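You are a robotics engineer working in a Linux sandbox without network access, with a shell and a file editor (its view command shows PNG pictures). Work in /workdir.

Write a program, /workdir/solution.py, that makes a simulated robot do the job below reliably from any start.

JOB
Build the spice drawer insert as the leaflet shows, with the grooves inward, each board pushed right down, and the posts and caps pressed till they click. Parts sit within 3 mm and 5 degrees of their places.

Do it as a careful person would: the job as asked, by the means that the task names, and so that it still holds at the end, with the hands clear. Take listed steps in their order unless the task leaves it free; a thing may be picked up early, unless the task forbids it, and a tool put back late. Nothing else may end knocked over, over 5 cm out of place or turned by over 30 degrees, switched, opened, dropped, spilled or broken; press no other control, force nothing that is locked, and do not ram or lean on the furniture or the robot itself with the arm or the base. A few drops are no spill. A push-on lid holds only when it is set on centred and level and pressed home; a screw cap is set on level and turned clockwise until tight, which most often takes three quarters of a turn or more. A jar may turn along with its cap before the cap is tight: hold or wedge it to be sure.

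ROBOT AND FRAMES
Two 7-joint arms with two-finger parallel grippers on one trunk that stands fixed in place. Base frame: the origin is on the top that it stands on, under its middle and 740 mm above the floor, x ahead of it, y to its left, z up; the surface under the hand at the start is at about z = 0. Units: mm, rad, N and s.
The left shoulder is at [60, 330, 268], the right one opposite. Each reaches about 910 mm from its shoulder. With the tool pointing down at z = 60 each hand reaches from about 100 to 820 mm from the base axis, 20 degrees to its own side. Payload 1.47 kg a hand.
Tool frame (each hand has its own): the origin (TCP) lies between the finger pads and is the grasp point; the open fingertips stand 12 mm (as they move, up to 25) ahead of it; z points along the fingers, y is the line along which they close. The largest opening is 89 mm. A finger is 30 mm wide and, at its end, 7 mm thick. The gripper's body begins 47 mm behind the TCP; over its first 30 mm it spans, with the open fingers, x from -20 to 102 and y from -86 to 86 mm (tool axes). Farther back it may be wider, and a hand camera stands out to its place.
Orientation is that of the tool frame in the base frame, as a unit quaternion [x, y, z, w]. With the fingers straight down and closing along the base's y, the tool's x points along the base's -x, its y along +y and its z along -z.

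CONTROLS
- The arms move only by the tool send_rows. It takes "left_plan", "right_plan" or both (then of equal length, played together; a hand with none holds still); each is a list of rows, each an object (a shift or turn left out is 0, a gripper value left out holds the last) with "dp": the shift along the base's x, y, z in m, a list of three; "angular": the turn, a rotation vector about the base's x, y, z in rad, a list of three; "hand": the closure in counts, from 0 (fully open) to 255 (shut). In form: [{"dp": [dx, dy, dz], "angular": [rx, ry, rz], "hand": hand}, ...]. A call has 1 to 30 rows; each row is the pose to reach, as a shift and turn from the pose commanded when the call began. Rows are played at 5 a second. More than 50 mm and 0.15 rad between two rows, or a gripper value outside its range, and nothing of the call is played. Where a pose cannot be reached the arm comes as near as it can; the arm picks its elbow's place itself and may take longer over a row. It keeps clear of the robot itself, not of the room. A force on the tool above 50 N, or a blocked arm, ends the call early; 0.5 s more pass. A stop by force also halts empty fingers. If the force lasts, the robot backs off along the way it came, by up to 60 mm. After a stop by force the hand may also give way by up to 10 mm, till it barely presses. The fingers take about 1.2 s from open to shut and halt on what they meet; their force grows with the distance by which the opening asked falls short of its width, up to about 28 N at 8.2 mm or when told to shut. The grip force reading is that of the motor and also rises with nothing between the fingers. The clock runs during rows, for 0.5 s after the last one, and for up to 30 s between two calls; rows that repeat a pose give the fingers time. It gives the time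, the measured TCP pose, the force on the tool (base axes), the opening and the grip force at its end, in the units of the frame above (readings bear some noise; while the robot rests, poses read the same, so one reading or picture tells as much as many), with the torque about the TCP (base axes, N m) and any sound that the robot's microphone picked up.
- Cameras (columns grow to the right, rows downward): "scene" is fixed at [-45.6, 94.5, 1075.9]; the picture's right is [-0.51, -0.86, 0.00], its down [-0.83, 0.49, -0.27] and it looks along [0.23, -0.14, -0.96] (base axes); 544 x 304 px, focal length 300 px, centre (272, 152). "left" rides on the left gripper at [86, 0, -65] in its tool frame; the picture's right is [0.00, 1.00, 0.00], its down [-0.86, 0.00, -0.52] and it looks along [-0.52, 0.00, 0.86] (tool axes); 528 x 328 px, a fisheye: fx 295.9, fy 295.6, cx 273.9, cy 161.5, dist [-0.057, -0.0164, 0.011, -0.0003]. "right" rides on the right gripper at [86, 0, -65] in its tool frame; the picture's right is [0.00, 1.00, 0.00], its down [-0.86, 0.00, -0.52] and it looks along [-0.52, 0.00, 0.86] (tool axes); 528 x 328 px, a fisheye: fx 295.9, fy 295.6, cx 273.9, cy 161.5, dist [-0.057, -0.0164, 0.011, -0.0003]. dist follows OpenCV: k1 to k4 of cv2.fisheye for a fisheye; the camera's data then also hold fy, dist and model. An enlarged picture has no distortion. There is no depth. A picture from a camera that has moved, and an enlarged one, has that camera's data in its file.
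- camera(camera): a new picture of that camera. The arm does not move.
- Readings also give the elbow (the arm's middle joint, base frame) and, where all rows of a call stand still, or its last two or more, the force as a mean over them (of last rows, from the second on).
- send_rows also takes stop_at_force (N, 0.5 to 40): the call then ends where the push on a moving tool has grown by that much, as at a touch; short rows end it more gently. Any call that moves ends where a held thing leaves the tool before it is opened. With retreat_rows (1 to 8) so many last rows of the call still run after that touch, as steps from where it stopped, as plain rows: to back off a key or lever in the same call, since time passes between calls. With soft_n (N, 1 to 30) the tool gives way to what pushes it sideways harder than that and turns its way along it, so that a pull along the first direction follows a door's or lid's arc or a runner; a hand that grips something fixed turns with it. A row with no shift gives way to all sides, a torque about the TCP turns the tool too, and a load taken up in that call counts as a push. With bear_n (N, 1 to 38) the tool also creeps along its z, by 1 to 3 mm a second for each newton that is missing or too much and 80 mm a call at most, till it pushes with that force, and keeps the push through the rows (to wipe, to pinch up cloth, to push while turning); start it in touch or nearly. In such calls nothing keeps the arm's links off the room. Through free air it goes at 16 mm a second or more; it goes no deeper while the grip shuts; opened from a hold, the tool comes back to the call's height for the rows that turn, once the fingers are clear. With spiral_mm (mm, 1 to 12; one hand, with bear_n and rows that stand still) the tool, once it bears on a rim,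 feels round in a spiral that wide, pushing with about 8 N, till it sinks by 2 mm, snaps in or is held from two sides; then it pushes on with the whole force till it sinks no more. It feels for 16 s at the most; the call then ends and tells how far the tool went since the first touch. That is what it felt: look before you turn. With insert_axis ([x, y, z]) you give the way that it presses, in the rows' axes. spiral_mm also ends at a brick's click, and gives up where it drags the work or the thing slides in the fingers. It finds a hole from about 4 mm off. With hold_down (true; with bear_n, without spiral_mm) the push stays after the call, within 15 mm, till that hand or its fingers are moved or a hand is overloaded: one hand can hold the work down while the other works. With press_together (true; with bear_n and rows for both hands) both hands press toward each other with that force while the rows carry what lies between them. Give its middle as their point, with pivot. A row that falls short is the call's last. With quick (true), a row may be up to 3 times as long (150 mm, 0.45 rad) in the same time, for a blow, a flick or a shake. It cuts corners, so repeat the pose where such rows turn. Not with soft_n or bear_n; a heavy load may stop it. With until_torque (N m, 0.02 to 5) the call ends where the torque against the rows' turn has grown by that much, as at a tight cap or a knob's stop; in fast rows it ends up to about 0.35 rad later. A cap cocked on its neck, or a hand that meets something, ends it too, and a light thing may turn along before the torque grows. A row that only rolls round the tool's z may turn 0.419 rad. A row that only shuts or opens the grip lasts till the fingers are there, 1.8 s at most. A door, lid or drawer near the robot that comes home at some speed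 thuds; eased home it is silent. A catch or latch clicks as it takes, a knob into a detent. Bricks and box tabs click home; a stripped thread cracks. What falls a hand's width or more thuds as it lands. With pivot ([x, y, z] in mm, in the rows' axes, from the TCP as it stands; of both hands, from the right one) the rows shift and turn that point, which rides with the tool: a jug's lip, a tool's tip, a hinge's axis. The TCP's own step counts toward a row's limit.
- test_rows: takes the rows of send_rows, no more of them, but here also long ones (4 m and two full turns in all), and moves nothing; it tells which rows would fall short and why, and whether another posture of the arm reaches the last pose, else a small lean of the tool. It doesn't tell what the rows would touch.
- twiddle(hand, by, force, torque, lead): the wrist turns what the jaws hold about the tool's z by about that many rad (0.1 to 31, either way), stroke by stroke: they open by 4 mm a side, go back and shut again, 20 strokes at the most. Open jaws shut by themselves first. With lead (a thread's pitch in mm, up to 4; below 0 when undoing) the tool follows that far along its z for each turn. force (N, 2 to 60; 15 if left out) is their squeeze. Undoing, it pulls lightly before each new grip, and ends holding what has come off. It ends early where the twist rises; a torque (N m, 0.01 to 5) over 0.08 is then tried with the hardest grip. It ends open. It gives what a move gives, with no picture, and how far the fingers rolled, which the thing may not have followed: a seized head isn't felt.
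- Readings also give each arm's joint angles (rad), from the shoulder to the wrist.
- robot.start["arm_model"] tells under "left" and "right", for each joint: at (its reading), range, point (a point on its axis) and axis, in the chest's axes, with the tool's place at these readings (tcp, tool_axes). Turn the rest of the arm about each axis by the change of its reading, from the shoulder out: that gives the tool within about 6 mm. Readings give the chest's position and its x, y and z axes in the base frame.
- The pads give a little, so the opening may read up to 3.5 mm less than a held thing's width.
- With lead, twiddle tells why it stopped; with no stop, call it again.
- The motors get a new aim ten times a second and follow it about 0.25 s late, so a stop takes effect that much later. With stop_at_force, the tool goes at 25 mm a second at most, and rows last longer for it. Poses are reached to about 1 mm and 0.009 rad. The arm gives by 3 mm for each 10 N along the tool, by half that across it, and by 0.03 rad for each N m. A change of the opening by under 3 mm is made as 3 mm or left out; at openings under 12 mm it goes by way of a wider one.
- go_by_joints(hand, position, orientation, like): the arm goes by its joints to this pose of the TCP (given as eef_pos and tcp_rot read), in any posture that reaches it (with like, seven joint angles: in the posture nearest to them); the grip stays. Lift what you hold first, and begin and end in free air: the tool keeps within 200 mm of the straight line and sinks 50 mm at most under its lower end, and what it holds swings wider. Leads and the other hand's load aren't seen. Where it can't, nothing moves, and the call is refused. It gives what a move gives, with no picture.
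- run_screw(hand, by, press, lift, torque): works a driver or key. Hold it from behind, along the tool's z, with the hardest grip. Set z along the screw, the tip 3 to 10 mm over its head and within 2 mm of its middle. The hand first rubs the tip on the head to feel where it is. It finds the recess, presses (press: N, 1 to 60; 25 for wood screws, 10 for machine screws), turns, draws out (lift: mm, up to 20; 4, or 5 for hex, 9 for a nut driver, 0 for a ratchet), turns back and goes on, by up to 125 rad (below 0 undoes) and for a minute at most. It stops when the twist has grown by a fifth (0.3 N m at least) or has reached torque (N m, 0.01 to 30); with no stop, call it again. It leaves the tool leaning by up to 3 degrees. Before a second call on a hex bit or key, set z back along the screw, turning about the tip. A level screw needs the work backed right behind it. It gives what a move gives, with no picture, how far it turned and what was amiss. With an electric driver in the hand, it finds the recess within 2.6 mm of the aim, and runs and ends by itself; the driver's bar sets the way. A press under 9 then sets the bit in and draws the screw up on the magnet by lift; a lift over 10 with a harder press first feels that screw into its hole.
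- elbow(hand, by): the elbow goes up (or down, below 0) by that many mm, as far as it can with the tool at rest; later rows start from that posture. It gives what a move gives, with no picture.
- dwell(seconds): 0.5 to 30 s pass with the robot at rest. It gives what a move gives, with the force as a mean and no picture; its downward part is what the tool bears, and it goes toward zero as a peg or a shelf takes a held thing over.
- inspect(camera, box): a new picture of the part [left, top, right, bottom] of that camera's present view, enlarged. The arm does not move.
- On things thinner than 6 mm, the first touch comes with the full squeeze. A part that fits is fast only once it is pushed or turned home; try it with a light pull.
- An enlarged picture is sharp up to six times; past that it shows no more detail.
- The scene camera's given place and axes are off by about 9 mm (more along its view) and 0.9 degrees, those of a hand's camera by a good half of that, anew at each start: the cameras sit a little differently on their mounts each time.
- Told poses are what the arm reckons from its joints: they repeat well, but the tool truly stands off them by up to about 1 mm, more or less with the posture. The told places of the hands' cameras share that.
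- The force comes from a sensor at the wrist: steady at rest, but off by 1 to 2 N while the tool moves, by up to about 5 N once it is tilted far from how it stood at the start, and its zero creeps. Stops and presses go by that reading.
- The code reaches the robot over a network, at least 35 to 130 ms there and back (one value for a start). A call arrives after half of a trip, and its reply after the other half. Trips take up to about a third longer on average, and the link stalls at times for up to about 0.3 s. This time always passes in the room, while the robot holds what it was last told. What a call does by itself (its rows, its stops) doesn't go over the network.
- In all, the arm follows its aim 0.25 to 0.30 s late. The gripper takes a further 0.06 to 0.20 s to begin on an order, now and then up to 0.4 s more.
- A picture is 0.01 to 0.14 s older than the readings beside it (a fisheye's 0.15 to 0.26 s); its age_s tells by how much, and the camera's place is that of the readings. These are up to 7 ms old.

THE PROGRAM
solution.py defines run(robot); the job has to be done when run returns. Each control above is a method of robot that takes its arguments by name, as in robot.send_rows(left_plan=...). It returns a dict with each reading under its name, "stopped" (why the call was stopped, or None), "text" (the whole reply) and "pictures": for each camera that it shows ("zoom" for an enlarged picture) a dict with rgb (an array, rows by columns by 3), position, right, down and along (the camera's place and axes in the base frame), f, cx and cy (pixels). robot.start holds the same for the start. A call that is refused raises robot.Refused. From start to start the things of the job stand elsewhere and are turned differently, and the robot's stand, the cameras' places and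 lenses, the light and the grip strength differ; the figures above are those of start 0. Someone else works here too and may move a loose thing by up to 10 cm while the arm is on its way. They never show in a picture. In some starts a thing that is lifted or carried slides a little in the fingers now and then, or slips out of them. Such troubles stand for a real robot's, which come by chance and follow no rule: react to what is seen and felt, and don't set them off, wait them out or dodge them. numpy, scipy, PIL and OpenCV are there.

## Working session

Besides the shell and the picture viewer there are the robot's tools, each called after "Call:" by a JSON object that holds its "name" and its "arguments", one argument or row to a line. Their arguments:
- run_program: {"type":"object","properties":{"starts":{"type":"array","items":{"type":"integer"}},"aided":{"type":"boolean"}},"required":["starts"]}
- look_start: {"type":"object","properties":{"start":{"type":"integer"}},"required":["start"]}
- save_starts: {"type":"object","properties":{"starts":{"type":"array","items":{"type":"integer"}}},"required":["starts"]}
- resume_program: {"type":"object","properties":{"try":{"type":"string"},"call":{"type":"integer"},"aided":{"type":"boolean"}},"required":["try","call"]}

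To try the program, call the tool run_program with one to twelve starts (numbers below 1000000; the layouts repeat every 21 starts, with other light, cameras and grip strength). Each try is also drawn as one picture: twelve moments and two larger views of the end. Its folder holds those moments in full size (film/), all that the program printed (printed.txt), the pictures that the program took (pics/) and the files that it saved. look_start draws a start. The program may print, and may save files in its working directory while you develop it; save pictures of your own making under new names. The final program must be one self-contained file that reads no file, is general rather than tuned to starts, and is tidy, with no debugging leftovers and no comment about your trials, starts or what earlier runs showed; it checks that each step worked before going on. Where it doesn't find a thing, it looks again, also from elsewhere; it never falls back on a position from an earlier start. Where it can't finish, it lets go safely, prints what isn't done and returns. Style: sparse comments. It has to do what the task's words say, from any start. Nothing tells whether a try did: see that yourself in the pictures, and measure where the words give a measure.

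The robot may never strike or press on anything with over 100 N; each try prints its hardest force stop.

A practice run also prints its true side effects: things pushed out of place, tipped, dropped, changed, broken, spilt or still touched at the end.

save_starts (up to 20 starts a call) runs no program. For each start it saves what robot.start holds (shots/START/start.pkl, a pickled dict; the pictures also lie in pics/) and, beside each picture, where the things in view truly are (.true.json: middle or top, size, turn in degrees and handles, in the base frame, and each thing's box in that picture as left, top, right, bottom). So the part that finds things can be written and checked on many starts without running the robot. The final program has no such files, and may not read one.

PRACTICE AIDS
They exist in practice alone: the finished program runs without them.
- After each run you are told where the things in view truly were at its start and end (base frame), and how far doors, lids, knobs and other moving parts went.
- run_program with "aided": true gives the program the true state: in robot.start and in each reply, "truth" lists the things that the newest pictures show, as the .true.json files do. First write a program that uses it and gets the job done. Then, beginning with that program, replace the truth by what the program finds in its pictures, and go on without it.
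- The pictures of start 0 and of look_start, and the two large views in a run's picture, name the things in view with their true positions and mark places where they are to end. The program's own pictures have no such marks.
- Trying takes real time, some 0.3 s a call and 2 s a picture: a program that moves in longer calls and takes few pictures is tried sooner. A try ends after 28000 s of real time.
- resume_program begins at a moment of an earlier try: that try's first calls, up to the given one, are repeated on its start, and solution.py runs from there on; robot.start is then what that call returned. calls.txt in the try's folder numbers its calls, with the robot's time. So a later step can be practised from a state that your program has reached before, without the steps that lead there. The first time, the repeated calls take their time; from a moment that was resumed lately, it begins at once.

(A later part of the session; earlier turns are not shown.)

```bash
cd /workdir && cat src/c_parts.py
```

```text
# ---------------------------------------------------------------- the parts

LEVEL = (0, 1, 5)
SOCKETS = np.array([(135, 95), (-135, 95), (-135, -95), (135, -95)], float)
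BASE_TOP = 12.0
BASE_BODY = [box((-150, -110, -BASE_TOP), (150, 110, 0)), box((-128, -88, -1), (128, 88, 0))]

BASE_EDGES = Outline('bright').loop(rect(150, 110), 0, 5, trim=2).loop(rect(128, 88), 0.3, 5, -1, trim=2)
for corner in SOCKETS:
    BASE_EDGES.loop(rect(6.4, 6.4, *corner), 0, 2.2, -1, trim=2)

Grasp = collections.namedtuple('Grasp', 'cost pose width opening slack', defaults=[0])


def spot_base(view, walled=False):
    kind, z, a, b = ('wood', BASE_TOP + 55, 139, 99) if walled else ('pale', BASE_TOP, 150, 110)
    found = scan(view, kind, (-60, 700, -560, 200), 5.0, z, [rect(a, b)], [rect(a + 19, b + 19)], range(0, 180, 3), 100)
    return at_height(found[0][1], BASE_TOP) if found and found[0][0] > 0.45 else None


def pinch(point, yaw, lean):
    """The tool pose that has the middle of the pads at the point."""
    R = wrist(yaw, lean)
    return frame(point - 12 * R[:, 2], R)


def tips_at(point, yaw, lean):
    """The tool pose that has the lowest part of the shut fingertips at the point."""
    return frame(point, wrist(yaw, lean)) @ frame((14 * np.sign(lean), 0, -TIP))


def low_pinch(x, yaw, lean, tip=TIP):
    """The tool pose that takes a low thing at x with the pads' ends, just clear of what it lies on."""
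    R = wrist(yaw, lean)
    T = frame((x, 0, 0) - R @ (-9 * np.clip(lean / 30, -1, 1), 0, tip - 7), R)
    return moved(T, dz=1.5 - apply(T, (-16 * np.sign(lean), 0, tip))[2])


def tip_pinch(z, yaw, lean, x, depth):
    """The tool pose that has a point at the height z between the pads, at x across them and a depth behind their ends."""
    return frame((0, 0, z), wrist(yaw, lean)) @ frame((-x, 0, depth - TIP))


class Thing:
    def __init__(self, kind, pose, doubt=0):
        self.kind, self.pose, self.doubt = kind, pose, doubt

    def boxes(self, T=np.eye(4)):
        return posed(T @ self.pose, self.kind.body)


def summit(kind):
    """The middle of the top of a part, in its own frame."""
    P = skin(kind.body, 3)
    return P[P[:, 2] > P[:, 2].max() - 1].mean(0)


class Board:
    """A kind of board. Its frame lies in the middle of the top edge, with x along it and y out of the grooved face."""
    hands = dict(left=4, right=0)

    def __init__(self, name, length, thick, height, holds, grooves=(), slots=(), slotted=1):
        self.name, self.length, self.width, self.height = name, length, thick, height
        self.grooves, self.slots, self.slotted = grooves, slots, slotted
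        a, b = length / 2, thick / 2
        self.body = [box((-a, -b, -height), (a, b, 0))]
        self.rest = frame((0, 0, height))
        self.turns = [flat(0, 0, yaw) for yaw in ((0,) if grooves else (0, 180))]
        self.grasps = [Grasp(cost + abs(lean) / 5, flat(0, 0, yaw) @ pinch((-x, 0, -10), 0, lean), thick, thick + 16)
                       for cost, x in holds for lean in (0, 15, -15, 30) for yaw in ((0, 180) if grooves else (0,))]
        self.map = 'bright' if grooves else 'timber'
        self.plain = Outline(self.map).loop(rect(a, b), 0, 4, trim=1, skip=(1, 3)).loop(rect(a, b), 0, 0.5, trim=1, skip=(0, 2))
        self.edges = Outline(self.map)
        ends = [-a] + [x + s * 4.2 for x in slots for s in (-1, 1) if slotted > 0] + [a]
        for x0, x1 in zip(ends[::2], ends[1::2]):
            top = rect((x1 - x0) / 2, b, (x0 + x1) / 2)
            self.edges.loop(top, 0, 0.6, trim=1, skip=(0, 2)).loop(top, 0, 2.5, trim=1, skip=(1, 2, 3) if grooves else (1, 3))
        if grooves:
            ends = [-a] + [x + s * 4.2 for x in grooves for s in (-1, 1)] + [a]
            for x0, x1 in zip(ends[::2], ends[1::2]):
                self.edges.line((x0, b, 0), (x1, b, 0), (0, -1, 0), 2.5, 1)
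            for x in grooves:
                self.edges.loop(rect(4.2, 1.5, x, b - 1.5), 0, 0.4, -1, trim=0.7, skip=(2,))
        self.sparse = Outline(self.map).loop(rect(a, b), 0, 8, trim=8, skip=(1, 3))
        for x in grooves:
            self.sparse.loop(rect(4.2, 1.5, x, b - 1.5), 0, 1, -1, trim=0.5, skip=(0, 2))
        self.held = copy.copy(self.edges)
        self.held.kind = 'colour'

    def steps(self, view, T, shifts, margin):
        """How much the top's colour changes at either end, for each shift along the board; nan where an end is hidden."""
        x = np.add.outer(shifts, np.outer((1, -1), self.length / 2 + np.array([-6 - margin, -3 - margin, -margin, margin, 14, 18])))
        P = apply(T, x[..., None] * (1, 0, 0))
        colours = view.sample(view['colour'], view.px(P))
        steps = norm(colours[:, :, 3:] - np.median(colours[:, :, :3], 2, keepdims=True)).min(2)
        return np.where(view.shows(P, 3).all(2), steps, np.nan)

    def spot(self, view, strip):
        """The pose of a board whose top is that strip, or None."""
        line = grid((-70, 70, 0, 1), 4.0, 0.0)
        if (view.mean('redness', apply(strip, line)) < 0.37) != bool(self.grooves):
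            return None
        shifts = np.arange(60 - self.length / 2, self.length / 2 - 60)
        steps = gaussian_filter1d(np.nan_to_num(self.steps(view, strip, shifts, 2.0).min(1)), 1.5)
        return self.measure(view, strip @ frame((shifts[steps.argmax()], 0, 0)), 0.83) if steps.max() > 0.1 else None

    def measure(self, view, T, least=0.6):
        """The pose of the upright board, turned so that its grooves fit, or None."""
        T, rough = fit([view], self.plain if self.grooves else self.edges, T, LEVEL, (4, 2, 1.2))
        if self.grooves:
            notches = 0.0
            for x, s in itertools.product(self.grooves, (1, -1)):
                notch = grid((x - 1.5, x + 1.6, s * 2.7 - 0.5, s * 2.7 + 0.6), 0.5, 0.0)
                before, at, after = (view.mean('bright', apply(T, notch + (dx, 0, 0))) for dx in (-9, 0, 9))
                notches += s * np.nan_to_num(before + after - 2 * at)
            if abs(notches) < 0.5:
                return None
            T = T @ flat(0, 0, 0 if notches > 0 else 180)
        T, share = fit([view], self.edges, T, LEVEL, (2.5, 1.5, 1))
        steps = self.steps(view, T, [0], 3.5)
        return T if max(share, rough - 0.1) > least and (steps > 0.12).any() and not (steps < 0.12).any() else None

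    def in_hand(self, view, pose):
        """Where the view shows a held board in the tool's frame; it has to lie flat between the pads."""
        found = [(0.55, pose)]
        for aside in (0, 0.9, -0.9):
            T = view.tool @ pose @ flat(0, aside)
            for free, reaches in ((LEVEL, (1.2, 0.8)), ((0,), (3, 1.5)), (LEVEL, (0.8, 0.5))):
                T, share = fit([view], self.held, T, free, reaches)
            T = inv(view.tool) @ T
            if abs(T[:3, 3] @ T[:3, 1]) < 1.4 and norm(T[::2, 1][:2]) < 0.012:
                found.append((share, T))
        return max(found, key=lambda f: f[0])[1]


LONG_SIDE = Board('long side', 256, 8, 55, ((0, 0), (2, 25), (2, -40)), grooves=(-67.5, 0, 67.5))
SHORT_SIDE = Board('short side', 176, 8, 55, ((0, 12), (2, 35), (3, -20)), grooves=(-31.7, 31.7))
LONG_DIVIDER = Board('long divider', 266, 5, 50, ((0, 0), (2, 25)), slots=(-67.5, 0, 67.5))
SHORT_DIVIDER = Board('short divider', 186, 5, 50, ((0, 8), (2, 0)), slots=(-31.7, 31.7), slotted=-1)
BOARDS = LONG_SIDE, SHORT_SIDE, LONG_DIVIDER, SHORT_DIVIDER


def spot_strips(view, known):
    """Frames on long narrow strips of wood at the height of a board's top, other than the known boxes."""
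    P = grid(view.area, 2.0, 52.0)
    image = view.sample(view['timber'], view.px(P))
    image = cv2.morphologyEx(cv2.GaussianBlur(image, (0, 0), 0.7), cv2.MORPH_TOPHAT, np.ones((7, 7)))
    free = cv2.erode((view.shows(P) & ~hidden(view.eye, P, known, 2)).astype(np.uint8), np.ones((5, 5)))
    image = np.sqrt(image) * free * view.sample(view['wood'], view.px(P))
    size, peaks, strips = int(norm(image.shape)), [], []
    for yaw in range(180):
        M = cv2.getRotationMatrix2D((image.shape[1] / 2, image.shape[0] / 2), yaw, 1)
        M[:, 2] += (size - np.array(image.shape[::-1])) / 2
        scores, back = cv2.blur(cv2.warpAffine(image, M, (size, size)), (81, 3)), cv2.invertAffineTransform(M)
        peaks += [(scores[v, u], yaw, *(P[0, 0, :2] + 2 * back @ (u, v, 1))) for v, u in enumerate(scores.argmax(1)) if scores[v, u] > 0.2]
    for _, yaw, x, y in sorted(peaks, reverse=True):
        if len(strips) < 12 and not any(within(T, (x, y, 0), 130, 14) for T in strips):
            strips.append(flat(x, y, yaw, 52))
    return strips


def spot_boards(view, base, known, kinds):
    """The upright boards of those kinds that the view shows."""
    found = []
    for strip, kind in itertools.product(spot_strips(view, known) if kinds else (), kinds):
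        z = kind.height + base[2, 3] * within(base, strip[:3, 3], 150, 110)
        T = kind.spot(view, moved(strip, *((strip[:3, 3] - view.eye) * (z - 52) / (52 - view.eye[2]))))
        if T is not None:
            found.append(Thing(kind, T))
    return found


class Small:
    """A post or a cap in one of its attitudes. Its frame lies under its middle, on what it rests on."""
    hands, rest = dict(left=3, right=0), np.eye(4)

    def spot(self, view, area, floor=0.0, count=6, res=2.0, yaws=None):
        found = scan(view, self.map, area, res, floor + self.top, self.cores, self.rims, yaws or self.yaws, self.apart, count)
        return [(score, at_height(T, floor)) for score, T in found if score > self.least]

    def corners(self, T, grow):
        return apply(T, skin([(B, half + grow) for B, half in self.body], 100))


class Standing(Small):
    """A post on its tenon."""
    name, map, width, top, apart, least = 'post', 'metal', 22, 67, 25, 0.45
    body = [box((-11, -11, 11), (11, 11, 67)), box((-6, -6, 0), (6, 6, 11)), box((-4, -4, 67), (4, 4, 75))]
    cores = [rect(4, 4)] + [rect(2.5, 2.5, x, y) for x in (8, -8) for y in (8, -8)]
    rims = [rect(2, 13, x, 0) for x in (16, -16)] + [rect(13, 2, 0, y) for y in (16, -16)]
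    yaws, rim, give = range(0, 90, 10), 11, 8
    turns = [flat(0, 0, yaw) for yaw in range(0, 360, 90)]
    grasps = [Grasp(abs(lean) / 12, pinch((0, 0, 50), 0, lean), 22, 38) for lean in (0, 15, -15, 30, -30, 45)]
    edges = Outline('steel')
    for x, y in rect(7.85, 7.85):
        edges.loop(rect(2.9, 2.9, x, y), 67, 0.5, trim=1)

    def measure(self, view, T):
        T, _ = fit([view], self.edges, T, LEVEL, (2.5, 1.5, 1), posed(T, self.body[2:]))
        Q, share = fit([view], self.edges, T, (0, 1, 2, 5), (1, 1), posed(T, self.body[2:]))
        return None if share < 0.6 else Q if near(T, Q, 4, 3) else T


class Lying(Small):
    """A post on its side, with x toward its stud."""
    name, map, width, top, apart, least = 'post', 'metal', 22, 20, 30, 0.6
    body = [box((-26, -11, 0), (29, 11, 22)), box((-37, -6, 5), (37, 6, 17))]
    cores = [rect(14, 10, x) for x in (-14, 14)]
    rims = [rect(30, 3, 0, y) for y in (22, -22)] + [rect(3, 14, x, 0) for x in (47, -47)]
    yaws = range(0, 180, 10)
    turns, hands = [np.eye(4)], dict(left=0.5, right=0)
    upright = frame((11, 0, 37), rot('y', -90))
    grasps = [Grasp(cost + extra, low_pinch(12, yaw, lean), 22, opening) for extra, opening in ((0, 42), (2, 32))
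              for cost, yaw, lean in ((0, 180, -30), (1, 180, -22), (3, 180, -14), (1, 0, 52), (2, 0, 60), (2, 0, 45))]
    grasps += [Grasp(abs(lean) / 12 + extra, low_pinch(0, yaw, lean), 22, opening) for extra, opening in ((1, 42), (3, 32))
               for yaw, lean in ((0, 0), (180, 0), (0, 25), (180, 25), (180, 50), (180, 60), (0, -15), (0, -30))]
    grasps += [Grasp(6 + abs(lean) / 12, low_pinch(0, yaw, lean, tip_reach(75)), 75, 87)
               for yaw in (90, -90) for lean in (0, 15, -15, 30, -30, -36, 45, 55, 62)]
    edges = Outline('steel').loop(rect(5.5, 5.6, -31.5), 16.8, 0.5, trim=1, skip=(1,))
    for y in (7.85, -7.85):
        edges.loop(rect(27.4, 2.9, 1.5, y), 22, 0.5, trim=1, skip=(0, 2))
        edges.line((-25, np.sign(y) * 10.75, 22), (28, np.sign(y) * 10.75, 22), (0, -np.sign(y), 0), 2.5)

    def spot(self, view, *args):
        tenon = grid((-36, -29.9, -5, 5.1), 1.0, 14.0)
        return [(score, max((T, T @ flat(0, 0, 180)), key=lambda Q: np.nan_to_num(view.mean('steel', apply(Q, tenon)))))
                for score, T in super().spot(view, *args)]

    def measure(self, view, T):
        rails = [box((-24.5, -9, 0), (27.5, 9, 20))]
        fits = [fit([view], self.edges, Q, LEVEL, (4, 2.5, 1.5, 0.8, 0.6), posed(Q, rails)) for Q in (T, T @ flat(0, 0, 180))]
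        (_, worse), (T, share) = sorted(fits, key=lambda f: f[1])
        return T if share > max(0.6, worse + 0.08) else None


class Cap(Small):
    """A cap the right way up."""
    name, map, width, top, apart, least = 'cap', 'black', 27, 12, 25, 0.5
    body = [box((-13, -13, 0), (13, 13, 15))]
    cores, rims, yaws, rim, give = [disc(11)], [disc(22)], (0,), 8, 2
    turns = [flat(0, 0, yaw) for yaw in range(0, 360, 15)]
    grasps = [Grasp(abs(lean) / 12 + extra + abs(x) / 3, low_pinch(x, 0, lean), 27, opening) for extra, opening in ((0, 43), (2, 35))
              for x, lean in ((0, 0), (0, 15), (0, -15), (0, 30), (0, -30), (0, 45), (10, 0), (-10, 0))]
    shape = np.concatenate([np.c_[disc(r, 48), np.full(48, z)] for r, z in ((13.5, 0), (13.5, 12), (10.5, 15))])

    def rate(self, view, T, free=(0, 1)):
        """How well the view shows the cap's outline near that pose, and where."""
        for reaches in ((4, 2.5), (1.5, 1.2)):
            T, share = fit([view], silhouette('shade', self.shape, apply(inv(T), view.eye)), T, free, reaches)
        return share, T

    @staticmethod
    def identify(view, T):
        """The cap that the view shows about there, whichever way up it is, or None."""
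        share, Q = UPTURNED.rate(view, T)
        rings = [apply(Q, [(x, y, 15) for r in radii for x, y in disc(r)]) for radii in ((2, 3, 4), (7, 8, 9))]
        hole, face = (np.percentile(view.sample(view['bright'], view.px(P)), 15) for P in rings)
        found = [(share, Q, UPTURNED) if hole < 0.6 * face else (*CAP.rate(view, Q), CAP)]
        if found[0][0] < 0.75:
            found += [(*ON_EDGE.rate(view, T @ flat(0, 0, yaw), LEVEL), ON_EDGE) for yaw in range(0, 360, 20)]
        share, T, kind = max(found, key=lambda f: f[0] - 0.1 * (f[2] is ON_EDGE))
        log('identify', type(kind).__name__, round(hole / face, 2), round(found[0][0], 2), round(max([f[0] for f in found[1:]], default=0), 2), round(yaw_of(T)))
        return Thing(kind, T) if share > 0.6 else None


class Upturned(Cap):
    """A cap with its hole up. A quarter turn, which is as much as a hand can make at the table, sets it on its edge."""
    shape = Cap.shape * (1, 1, -1) + (0, 0, 15)
    grasps = [Grasp(0, tip_pinch(7.5, 0, 60, -9, 0.2), 27, 41), Grasp(2, tip_pinch(7.5, 180, -30, -0.5, -2), 27, 41)]
    tipped = frame((0, 0, 13.5), rot('y', -90)) @ frame((0, 0, -7.5))


class OnEdge(Cap):
    """A cap on its edge, with x toward its top. Tipped well past its balance, it settles the right way up."""
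    body = [box((-8, -13, 0), (8, 13, 27))]
    shape = (Cap.shape - (0, 0, 7.5)) @ rot('y', 90).T + (0, 0, 13.5)
    turns = [np.eye(4)]
    grasps = [Grasp(cost, tip_pinch(13.5, yaw, lean, 0, 4), 27, 41)
              for cost, yaw, lean in ((0, 0, 32), (1, 0, 45), (0, 180, -25), (1, 180, -12), (2, 180, 0))]
    tipped = frame((0, 0, 13.7), rot('y', -60)) @ frame((0, 0, -13.5))


STANDING, LYING, CAP, UPTURNED, ON_EDGE = Standing(), Lying(), Cap(), Upturned(), OnEdge()
RIGHTED = {UPTURNED: ON_EDGE, ON_EDGE: CAP}
```

```bash
cd /workdir && sed -n 1,500p src/f_job.py
```

```text
# ---------------------------------------------------------------- the bench

OPEN, SAG, HOVER = 89, 12, 60
POSTURE = (0, -0.4, 0, 2.0, 0, 1.5, -1.57)
SURVEY = {'right': [((310, -180, 440), -90, 24), ((335, 75, 370), -90, 24), ((300, -445, 350), -90, 24),
                    ((440, -510, 400), -100, 8), ((140, -590, 400), -160, 24)],
          'left': [((150, 160, 420), 70, 24), ((440, 190, 420), 90, 24)]}
CALIBRATION = {'right': [((70, -90, 300), -60, 30), ((-60, -10, 290), -25, 0), ((0, 130, 300), -90, 0),
                         ((0, 80, 230), -100, 35), ((110, 0, 260), -175, 0), ((60, 20, 210), -100, 35)],
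               'left': [((-40, 110, 300), 20, 20), ((0, 60, 240), 90, 35), ((-20, 130, 300), -90, 0),
                        ((90, 20, 280), 170, 10)]}
RING_VIEWS = (-60, 50), (-60, 0), (0, 0), (60, 0), (60, 50), (0, 45)
HAUNTS = (340, -470), (360, 130), (230, 250), (60, 130), (90, -160), (130, -590)


class Bench:
    """Knows where things are, and moves the hands among them."""

    def __init__(self, robot):
        self.arms = self.left, self.right = Arm(robot, 'left'), Arm(robot, 'right')
        self.ground = ground_heights(self.arms)
        self.base, self.loose, self.fitted, self.trail = None, [], [], []

    def busy(self):
        return next((arm for arm in self.arms if arm.load), None)

    def boxes(self, base=None, but=None):
        base = self.base if base is None else base
        return [b for things, T in ((self.loose, np.eye(4)), (self.fitted, base)) for thing in things if thing is not but for b in thing.boxes(T)]

    def solids(self, but=None):
        return [] if self.base is None else self.boxes(but=but) + posed(self.base, BASE_BODY)

    def relief(self, but=None):
        return Relief(self.ground, self.solids(but))

    def go(self, arm, T, hand=None):
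        """Takes a hand, with what it holds, over everything to the pose."""
        self.park(self.arms[arm is self.left])
        if not self.travel(arm, T, hand):
            self.home(arm)
            if not self.travel(arm, T, hand):
                raise Trouble('there is no clear way')

    def above(self, arm, T, height, hand, least):
        """Takes a hand over the pose: to the height and opening that are wished, or else to those that were tested."""
        self.park(self.arms[arm is self.left])
        if not self.travel(arm, moved(T, dz=height), hand):
            self.go(arm, moved(T, dz=HOVER), least)

    def travel(self, arm, T, hand=None, relief=None):
        path = self.way(arm, T, max(arm.width, hand or 0), arm.load, relief or self.relief())
        if not path:
            return False
        arm.parked = False
        try:
            arm.follow(path, hand=hand)
        except Short:
            return False
        arm.lift_elbow()
        return True

    def way(self, arm, T, opening, load, relief, lead=(), then=()):
        """A clear path to the pose that the arm can follow, between a lead and a sequel if they are given, or None.

        A cap, which would roll away if it fell far, stays as low as it can.
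        """
        A, low = lead[-1] if lead else arm.aim, load and isinstance(load.kind, Cap)
        load = skin(load.boxes(), 6) if load else np.zeros((0, 3))
        wide = [at_height(arm.outward(Q, 340), max(Q[2, 3], 200)) for Q in (A, T)]
        ahead = [at_height(moved(Q, dx=max(0, 240 - Q[0, 3])), max(Q[2, 3], 150)) for Q in (A, T)]
        for via, delay in (([], 0), (wide, 0), ([], 0.3), (wide, 0.4), (ahead, 0))[:4 + (min(A[0, 3], T[0, 3]) < 150)]:
            poses = [Q for a, b in zip([A] + via, via + [T]) for Q in arm.swing(a, b, delay)]
            if low and not via:
                poses[:-1] = [at_height(Q, min(Q[2, 3], A[2, 3])) for Q in poses[:-1]]
            path = relief.over(poses, [np.r_[arm.points(Q, opening), apply(moved(Q, dz=-SAG), load)] for Q in poses])
            if path:
                verdict = arm.reaches([*lead, *thinned(path, 30 - len(lead) - len(then)), *then], opening)
                if verdict is not None:
                    return path if verdict else None
        return None

    def approach(self, arm, T, opening, load, relief, lead=()):
        """A few poses that lead over to the pose, down to it and up again, or None if the arm has no leeway there."""
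        inward = (arm.shoulder - T[:3, 3]) * (1, 1, 0)
        then = [moved(T, *(4 * inward / norm(inward) - (0, 0, 2))), moved(T, dz=HOVER)]
        path = self.way(arm, then[-1], opening, load, relief, lead, then)
        return path and thinned(path, 10) + then

    def home(self, arm):
        """Takes the arm to its usual posture, high above the table."""
        T = frame((360, 200 * arm.side, 330) if arm.load else (330, 330 * arm.side, 360), wrist(90 * arm.side))
        if not self.travel(arm, T):
            arm.rise(T[2, 3] - arm.aim[2, 3])
        arm.parked = False
        arm.jump(T, POSTURE)

    def park(self, arm):
        if not arm.parked:
            T = frame((290, 510 * arm.side, 330), wrist(130 * arm.side))
            if not self.travel(arm, T) or arm.wound():
                self.home(arm)
                self.travel(arm, T)
            arm.parked = True

    def wake(self):
        for arm in self.arms:
            x, y, _ = arm.pose[:3, 3]
            arm.follow([frame((min(x, 380), y, 370), arm.pose[:3, :3])], 45, hand=OPEN)
        for arm in self.arms:
            arm.jump(frame((330, 330 * arm.side, 350), wrist(90 * arm.side)), POSTURE)

    def visit(self, arm, T, relief):
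        """Takes the hand to the pose if it can be there."""
        hand = None if arm.load else OPEN
        return arm.strain(T) + relief.crowding(arm.points(T, OPEN)) < np.inf and self.travel(arm, T, hand, relief)

    def tour(self, arm, poses, insist=False):
        """Pictures from those of the poses that the arm can take, if it is to insist also by way of its home."""
        views, relief = [], self.relief()
        self.park(self.arms[arm is self.left])
        if arm.wound():
            self.home(arm)
        for T in poses:
            there = self.visit(arm, T, relief)
            if insist and not there:
                self.home(arm)
                there = self.visit(arm, T, relief)
            if there:
                views.append(arm.look().without(arm.load))
            else:
                log('skipped view', T[:3, 3], relief.crowding(arm.points(T, OPEN)))
        return views

    def survey(self, turn):
        return [view for arm in (self.left, self.right) for view in self.tour(
            arm, [eye_pose(eye, yaw + turn, lean) for eye, yaw, lean in SURVEY[arm.name]], True)]

    def get_to_know(self, turn):
        """Finds the base, learns how the cameras sit, maps the table and finds the parts."""
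        views = self.survey(turn)
        self.base = next((T for T in map(spot_base, views[2:] + views[:2]) if T is not None), None)
        if self.base is None:
            raise Lost('the base was not found')
        self.ground, self.loose = ground_heights(self.arms, views, self.base), []
        for arm in (self.left, self.right):
            poses = [eye_pose(self.base[:3, 3] + offset, yaw, lean) for offset, yaw, lean in CALIBRATION[arm.name]]
            more = self.tour(arm, poses)
            base, share = fit(more, BASE_EDGES, self.base, LEVEL, (14, 11, 8, 5, 3, 2, 1.2, 1.2), camera=arm.camera)
            log('cal', arm.name, len(more), base[:3, 3], round(yaw_of(base), 2), round(share, 2), arm.camera.mount)
            if share < 0.85 or len(more) < 3:
                arm.camera.mount = np.zeros(6)
                raise Lost('the base did not show clearly')
            self.base = base
        self.ground = ground_heights(self.arms, views, self.base)
        self.note(views, BOARDS)
        log('loose', sorted(collections.Counter(t.kind.name + t.kind.__class__.__name__[0] for t in self.loose).items()))

    def ring(self, point, turn):
        """Pictures of a place from several sides."""
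        arm = self.left if point[1] > 60 else self.right
        yaw = np.degrees(np.arctan2(*(arm.shoulder[:2] - point)[::-1])) + turn
        return self.tour(arm, [view_pose((*point, 30), 310, yaw + side, lean) for side, lean in RING_VIEWS])

    def overlook(self, arm, turn):
        """Pictures of the base."""
        poses = [view_pose(self.base[:3, 3], 340, yaw * arm.side + turn, lean) for yaw, lean in ((100, 24), (70, 10), (160, 10))]
        return self.tour(arm, poses, True)

    def missing(self):
        wanted = collections.Counter(kind.name for kind, _ in STEPS[len(self.fitted):])
        return wanted - collections.Counter(thing.kind.name for thing in self.loose)

    def take_stock(self, turn):
        """Looks over the table again for the base and the loose parts, and for missing ones first where things went wrong."""
        if self.busy():
            return self.find_base(self.overlook(self.busy(), turn))
        views = self.survey(turn)
        self.find_base(views)
        self.loose = [thing for thing in self.loose if thing.kind in BOARDS]
        self.note(views)
        for place in (*self.trail, self.base[:2, 3], *HAUNTS):
            if not self.missing():
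                break
            log('missing', dict(self.missing()), place)
            views += self.ring(place, turn)
            self.note(views)
            while self.seek(views):
                self.note(views)
        log('loose', sorted(collections.Counter(t.kind.name + t.kind.__class__.__name__[0] for t in self.loose).items()))

    def seek(self, views):
        """Looks for a missing board in any attitude; True if one was found."""
        boards = [board for board in BOARDS if board.name in self.missing()]
        if not boards:
            return False
        traces = [Traces(view, self.solids()) for view in views]
        edges = spot_edges(traces, self.relief())
        found = [(*Slab(board).spot(traces, edges), board) for board in boards]
        found += [(0.4, thing.pose, thing.kind) for view in views[::-1]
                  for thing in spot_boards(view, self.base, self.solids(), [board for board in boards if board.grooves])]
        rating, T, board = max(found, key=lambda f: f[0])
        if rating > 0.34:
            P = skin(posed(T, board.body), 6)
            sunk = self.base[2, 3] * within(self.base, P, 146, 106) - P[:, 2]
            self.loose.append(astray(board, moved(T, dz=np.clip(sunk.max(), 0, 4))))
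            log('found', board.name, round(rating, 2), (T @ board.body[0][0])[:3, 3], round(yaw_of(T)), 'tilt', round(np.degrees(np.arccos(T[2, 2]))), data=_state(self))
        return rating > 0.34

    def fit_base(self, views, T, reaches):
        """How well the views show the base and its fitted sides near that pose, and where."""
        outline = copy.copy(BASE_EDGES)
        for thing in self.fitted:
            if thing.kind in (LONG_SIDE, SHORT_SIDE):
                outline.join(thing.kind.sparse, thing.pose)
        return fit(views, outline, T, LEVEL, reaches, posed(frame((0, 0, -1)), self.boxes(T)))[::-1]

    def find_base(self, views):
        views, found = [view for view in views if view.camera is views[-1].camera], []
        spotted = [spot_base(view, len(self.fitted) > 6) for view in views[:4]]
        spotted = [at_height(T, self.base[2, 3]) @ flat(0, 0, 180 * (abs(wrap(yaw_of(T) - yaw_of(self.base))) > 90))
                   for T in spotted if T is not None]
        for shift in ((0, 0, 0), *itertools.product((14, -14), (14, -14), (4, -4))):
            for T in [self.base] + spotted:
                found.append(self.fit_base(views, self.fit_base(views, T @ flat(*shift), (12, 8, 5))[1], (5, 3, 2, 1.2)))
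            share, T = max(found, key=lambda f: f[0])
            if share > 0.75:
                break
        log('base', gap(self.base, T)[0], round(yaw_of(T) - yaw_of(self.base), 1), [round(f[0], 2) for f in found])
        if share < 0.55:
            raise Lost('the base was not found')
        self.base = T

    def floor(self, kind, T):
        """The height of what a post or cap rests on there."""
        if within(self.base, T[:3, 3], 150, 110):
            return self.base[2, 3]
        return 1.0 if kind is STANDING and self.ground_at(T, 16) > 0 else 0.0

    def inland(self, point, shift):
        """Whether the shift keeps the point well on the table, or takes it away from the edge."""
        ends = [np.clip(point[:2] + t * shift[:2], (-20, TABLE[2]), (TABLE[1] - 40, TABLE[3] - 40)) for t in (0, 1)]
        before, after = norm(point[:2] + np.outer((0, 1), shift[:2]) - ends)
        return after == 0 or after < before - 10

    def ground_at(self, T, reach):
        (x, y), n = np.round((T[:2, 3] - ROOM[::2]) / 2).astype(int), reach // 2
        return self.ground[y - n:y + n + 1, x - n:x + n + 1].max()

    def note(self, views, boards=()):
        """Lists the loose posts and caps anew, and upright boards of the given kinds."""
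        self.loose, found = [thing for thing in self.loose if not isinstance(thing.kind, Small)], []
        known = [b for thing in self.fitted for b in thing.boxes(self.base)]
        for view in views:
            found += [(2 + thing.kind.length / 1000 - norm(thing.pose[:2, 3] - view.eye[:2]) / 10000, thing)
                      for thing in spot_boards(view, self.base, known, boards)]
            if view.smalls is None:
                view.smalls = [(score, kind, T) for kind in (LYING, STANDING, CAP) for score, T in kind.spot(view, view.area)]
            found += [(score - norm(T[:2, 3] - view.eye[:2]) / 1000, Thing(kind, at_height(T, self.floor(kind, T))))
                      for score, kind, T in view.smalls if not hidden(view.eye, apply(T, (0, 0, kind.top)), known + NECK, 3)]
        for _, thing in sorted(found, key=lambda f: -f[0]):
            P = skin([(B, half * 0.7) for B, half in thing.boxes()], 8)
            if ((thing.kind not in BOARDS or thing.kind.name in self.missing()) and 0 <= self.ground_at(thing.pose, 8) <= 20
                    and not inside(P, self.boxes(), 3).any()):
                self.loose.append(thing)

    def track(self, view):
        """Measures the base anew, if enough of it is in view; False where it is not in its place."""
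        if view.shows(apply(self.base, BASE_EDGES.P)).sum() < 60:
            log('track: not in view')
            return True
        starts = [(0, 0, 6), (0, 0, 2), (3, 0, 3), (-3, 0, 3), (0, 3, 3), (0, -3, 3)]
        share, base = max((self.fit_base([view], self.base @ flat(x, y), (reach, min(reach, 3), 1.5, 1.2)) for x, y, reach in starts),
                          key=lambda f: f[0])
        log('track', gap(self.base, base)[0], round(yaw_of(base) - yaw_of(self.base), 2), round(share, 2))
        if share > 0.45:
            self.base = base
        return share > 0.45

    def examine(self, arm, thing):
        """The pose of a part that is about where it is listed, or None."""
        view, kind, T = arm.look(), thing.kind, thing.pose
        if isinstance(kind, Fallen):
            return kind.measure(view, T, self.solids(but=thing))
        if kind in BOARDS:
            seen = kind.measure(view, T)
            return kind.spot(view, T) if seen is None else seen
        zoom = arm.zoom(view, kind.corners(T, 8))
        if zoom is None:
            return None
        if isinstance(kind, Cap):
            starts = [Q for _, Q in CAP.spot(zoom, around(T, 65), T[2, 3], 1, 1.0, (yaw_of(T),))]
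            seen = next(filter(None, (Cap.identify(zoom, Q) for Q in starts + [T])), None)
            log('examine', kind.name, len(starts), seen and gap(T, seen.pose)[0], data=(kind.__class__.__name__, T, seen and seen.pose))
            if seen and seen.kind is not kind:
                thing.kind, thing.pose = seen.kind, seen.pose
                raise Trouble('a cap lies another way up')
            return seen and seen.pose
        turns = tuple(yaw_of(T) + np.arange(-12, 13, 4))
        starts = [Q for _, Q in kind.spot(zoom, around(T, 65), T[2, 3], 1, 1.0, turns) if norm(gap(T, Q)[0]) < 12]
        seen = next((Q for Q in (kind.measure(zoom, Q) for Q in starts + [T]) if Q is not None), None)
        log('examine', kind.name, len(starts), None if seen is None else (gap(T, seen)[0], round(wrap(yaw_of(seen) - yaw_of(T)), 1)), data=(kind.__class__.__name__, T, seen))
        return seen


# ---------------------------------------------------------------- a board into its grooves

RIM, STRIDE = 55.5, 2.4
ALONG, ACROSS, SKEW, DEPTH, DIP = np.eye(5)


class Entry:
    """Feels a tipped board into its grooves, one end after the other.

    A state tells where the first end's lower corner is (along, across, below the rim) and how the other one differs.
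    """

    def __init__(self, arm, goal):
        self.arm, self.size = arm, np.array([arm.load.kind.length / 2, 0, -arm.load.kind.height])
        self.state = -12 * (DEPTH + DIP)
        for yaw in (0, 180):
            self.held = arm.load.pose @ flat(0, 0, yaw)
            self.seat = goal @ self.held
            if arm.reaches([self.tool(self.state), self.tool(6 * DEPTH - 12 * DIP)]):
                break
        self.move(self.state)
        self.force, self.torque = arm.force, arm.torque

    def tool(self, state):
        along, across, skew, depth, dip = state
        R = Rotation.from_rotvec((0, -dip / 2 / self.size[0], -skew / 2 / self.size[0])).as_matrix()
        return self.seat @ frame(self.size + (along, across, RIM - depth), R) @ frame(-self.size) @ inv(self.held)

    def move(self, *states):
        self.state = states[-1]
        self.arm.send([self.tool(state) for state in states + states[-1:]])

    def bears(self, end):
        """The upward force on the first (1) or the other (-1) end."""
        other = self.held[:3, 3] + self.held[:3, :3] @ (self.size * (-end, 1, 1))
        moment = self.arm.torque - self.torque - np.cross(self.arm.pose[:3, :3] @ other / 1000, self.arm.force - self.force)
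        return -end * moment @ self.seat[:3, 1] * 500 / self.size[0]

    def probe(self, end, aside, down, strides):
        """Lowers an end by so many strides, trying further places to the sides as long as it comes to rest."""
        for shift in (0, 1, -2, 3, -4, 5, -6, 7, -8):
            if shift:
                lifted = self.state - 6 * down
                self.move(lifted, lifted + shift * aside, lifted + shift * aside, self.state + shift * aside)
            while self.bears(end) < 1.3:
                if strides == 0:
                    log('probe', end, self.state)
                    return True
                self.move(self.state + STRIDE * down)
                strides -= 1
            log('rests', end, self.state, round(self.bears(end), 1), round(self.bears(-end), 1))
            strides = max(strides, 1)
        return False

    def abut(self):
        """Slides the first end up to its groove's floor and eases it off again; gives where the board's middle is best."""
        while (self.force - self.arm.force) @ self.seat[:3, 0] < 1.5:
            if self.state @ ALONG > 5.5:
                raise Trouble('a board found no groove')
            self.move(self.state + 1.2 * ALONG)
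        log('abut', self.state, (self.force - self.arm.force) @ self.seat[:3, :3])
        floor, side = self.state @ ALONG, self.arm.load.kind.grooves
        self.move(self.state - (1.2 if side else 2.4) * ALONG)
        return floor - 1.2 if side else 0.3 * (floor - 4.2)

    def run(self):
        """Gives the tool's goal once both ends are in."""
        along = -1.2
        for _ in range(3):
            self.move(self.state - 12 * DEPTH, along * ALONG - 12 * (DEPTH + DIP), along * ALONG - 6 * DEPTH - 12 * DIP)
            if not self.probe(1, ACROSS, DEPTH, 5):
                along -= 2.4
                continue
            if self.bears(-1) > 1.3:
                break
            middle = self.abut()
            if self.probe(-1, SKEW, DIP, 5):
                self.move(self.state * (1 - ALONG) + middle * ALONG)
                return self.tool(self.state * (ALONG + ACROSS + SKEW) + RIM * DEPTH)
            along = self.state @ ALONG + 2
        raise Trouble('a board did not enter its grooves')


# ---------------------------------------------------------------- the job

STEPS = ([(STANDING, flat(x, y, 0, -11)) for x, y in SOCKETS]
         + [(LONG_SIDE, flat(0, y, 180 * (y > 0), 55)) for y in (95, -95)]
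         + [(SHORT_SIDE, flat(x, 0, 90 * np.sign(x), 55)) for x in (135, -135)]
         + [(LONG_DIVIDER, flat(0, y, 0, 50)) for y in (31.7, -31.7)]
         + [(SHORT_DIVIDER, flat(x, 0, 90, 50)) for x in (0, 67.5, -67.5)]
         + [(CAP, flat(x, y, 0, 56)) for x, y in SOCKETS])

TURNS = (0, 0, 0, 20, -20, 10, -10, 0, 15, -15)
RUBS = list(itertools.product((1.2, 2.2, 3.4, 4.6), (0, 180)))
HOPS = 1.2 * np.array([(1, 0), (-1, 0), (0, 1), (0, -1), (2, 0), (-2, 0), (1, 1), (-1, -1), (1, -1), (-1, 1)])

Choice = collections.namedtuple('Choice', 'cost tool part tag')


class Job(Bench):
    """Takes the parts to their seats, one by one."""

    def __init__(self, robot):
        super().__init__(robot)
        self.tried, self.ready, self.settled = collections.Counter(), False, np.eye(4)

    def ranked(self, arm, relief, items, grip, opening):
        """The items, (cost, pose of the part, tag), at which the hand fits, the cheapest first."""
        choices = [Choice(cost + arm.strain(T @ grip), T @ grip, T, tag) for cost, T, tag in items]
        choices = [c._replace(cost=c.cost + relief.crowding(arm.points(c.tool, opening))) for c in choices if c.cost < np.inf]
        return sorted((c for c in choices if c.cost < np.inf), key=lambda c: c.cost)

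    def holds(self, arm, relief, sources, grasp):
        """The ranked ways to use the grasp on one of the sources with nothing else between the jaws."""
        between = grid((-15, 16, -grasp.opening / 2, grasp.opening / 2), 3.0, tip_reach(grasp.opening) - 4)
        return [c for c in self.ranked(arm, relief, sources, grasp.pose, grasp.opening)
                if not (isinstance(c.tag.kind, Fallen) and inside(apply(c.tool, between), self.boxes(but=c.tag)).any())]

    @staticmethod
    def mark(arm, grasp):
        return arm.name, *np.round(grasp.pose[:3, 3] / 3)

    def plan(self, things, targets):
        """The arm, the thing and the grasp with which it is best taken to one of the targets, or None."""
        relief, kind, options, leads = self.relief(), things[0].kind, [], {}
        sources = [(thing.doubt, thing.pose @ turn, thing) for thing in things for turn in kind.turns]
        for arm, grasp in itertools.product(self.arms, kind.grasps):
            picks = self.holds(arm, relief, sources, grasp)
            cost = grasp.cost + kind.hands[arm.name] + 3 * self.tried[self.mark(arm, grasp)]
            options.append((cost, arm, grasp, picks, picks and self.ranked(arm, relief, targets, grasp.pose, grasp.width + 9)))
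        for _ in range(80):
            options = [option for option in options if option[3] and option[4]]
            if not options:
                break
            _c, arm, grasp, picks, places = min(options, key=lambda o: o[0] + o[3][0].cost + o[4][0].cost)
            self.park(self.arms[arm is self.left])
            if arm.wound():
                self.home(arm)
            key = picks[0].tool.tobytes() + arm.aim.tobytes()
            if key not in leads:
                leads[key] = self.approach(arm, picks[0].tool, grasp.opening, None, relief)
            if not leads[key]:
                del picks[0]
            elif not self.approach(arm, places[0].tool, grasp.width + 9, Thing(kind, inv(grasp.pose)), relief, leads[key]):
                del places[0]
            else:
                thing = picks[0].tag
                thing.pose = picks[0].part
                log('plan', arm.name, kind.name, _, np.round([_c, picks[0].cost, places[0].cost], 1), np.round(picks[0].tool[:2, 3]), np.round(wrist_angles(picks[0].tool)), np.round(wrist_angles(places[0].tool)))
                return arm, thing, grasp
        return None

    @staticmethod
    def lifted(thing):
        return [(0, moved(thing.pose, dz=80), None)]

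    def choose(self, kind, targets):
        """A plan for a part of the kind, which is first dragged into the open if need be."""
        things = [thing for thing in self.loose if thing.kind is kind]
        for k in range(3 if things else 0):
            choice = self.plan(things, targets)
            if choice:
                return choice
            awkward = (thing for thing in things if kind in (LYING, CAP, UPTURNED) or not self.plan([thing], self.lifted(thing)))
            if k == 2 or not any(self.drag(thing) for thing in awkward):
                break
        raise Stuck(f'no {kind.name} can be taken')

    def pick(self, kind, targets):
        """Lifts a part of the kind so that it can be brought to one of the targets; gives the arm."""
        if self.busy():
            return self.busy()
        for _ in range(8):
            arm, thing, grasp = self.choose(kind, targets)
            T, mark = thing.pose @ grasp.pose, self.mark(arm, grasp)
            yaw, lean, _ = wrist_angles(T)
            self.tried[mark] += 1
            if kind is not LYING or lean > 0 or not self.visit(arm, view_pose(thing.pose[:3, 3], 190, yaw, 10), self.relief()):
                self.above(arm, T, 70 if isinstance(kind, Small) else 105, OPEN, grasp.opening)
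            expected, seen = thing.pose, self.examine(arm, thing)
            if seen is None:
                self.loose.remove(thing)
                raise Lost(f'a {kind.name} is not where it was')
            thing.pose, T = seen, seen @ grasp.pose
            if not near(seen, expected, 8, 12):
                self.tried[mark] -= 1
            elif self.approach(arm, T, grasp.opening, None, self.relief()):
                break
        else:
            raise Lost(f'a {kind.name} does not show clearly')
        arm.open_to(grasp.opening)
        if not near(arm.aim, T, 120, 15):
            self.go(arm, moved(T, dz=HOVER))
        self.loose.remove(thing)
        self.grasp(arm, thing, grasp)
```

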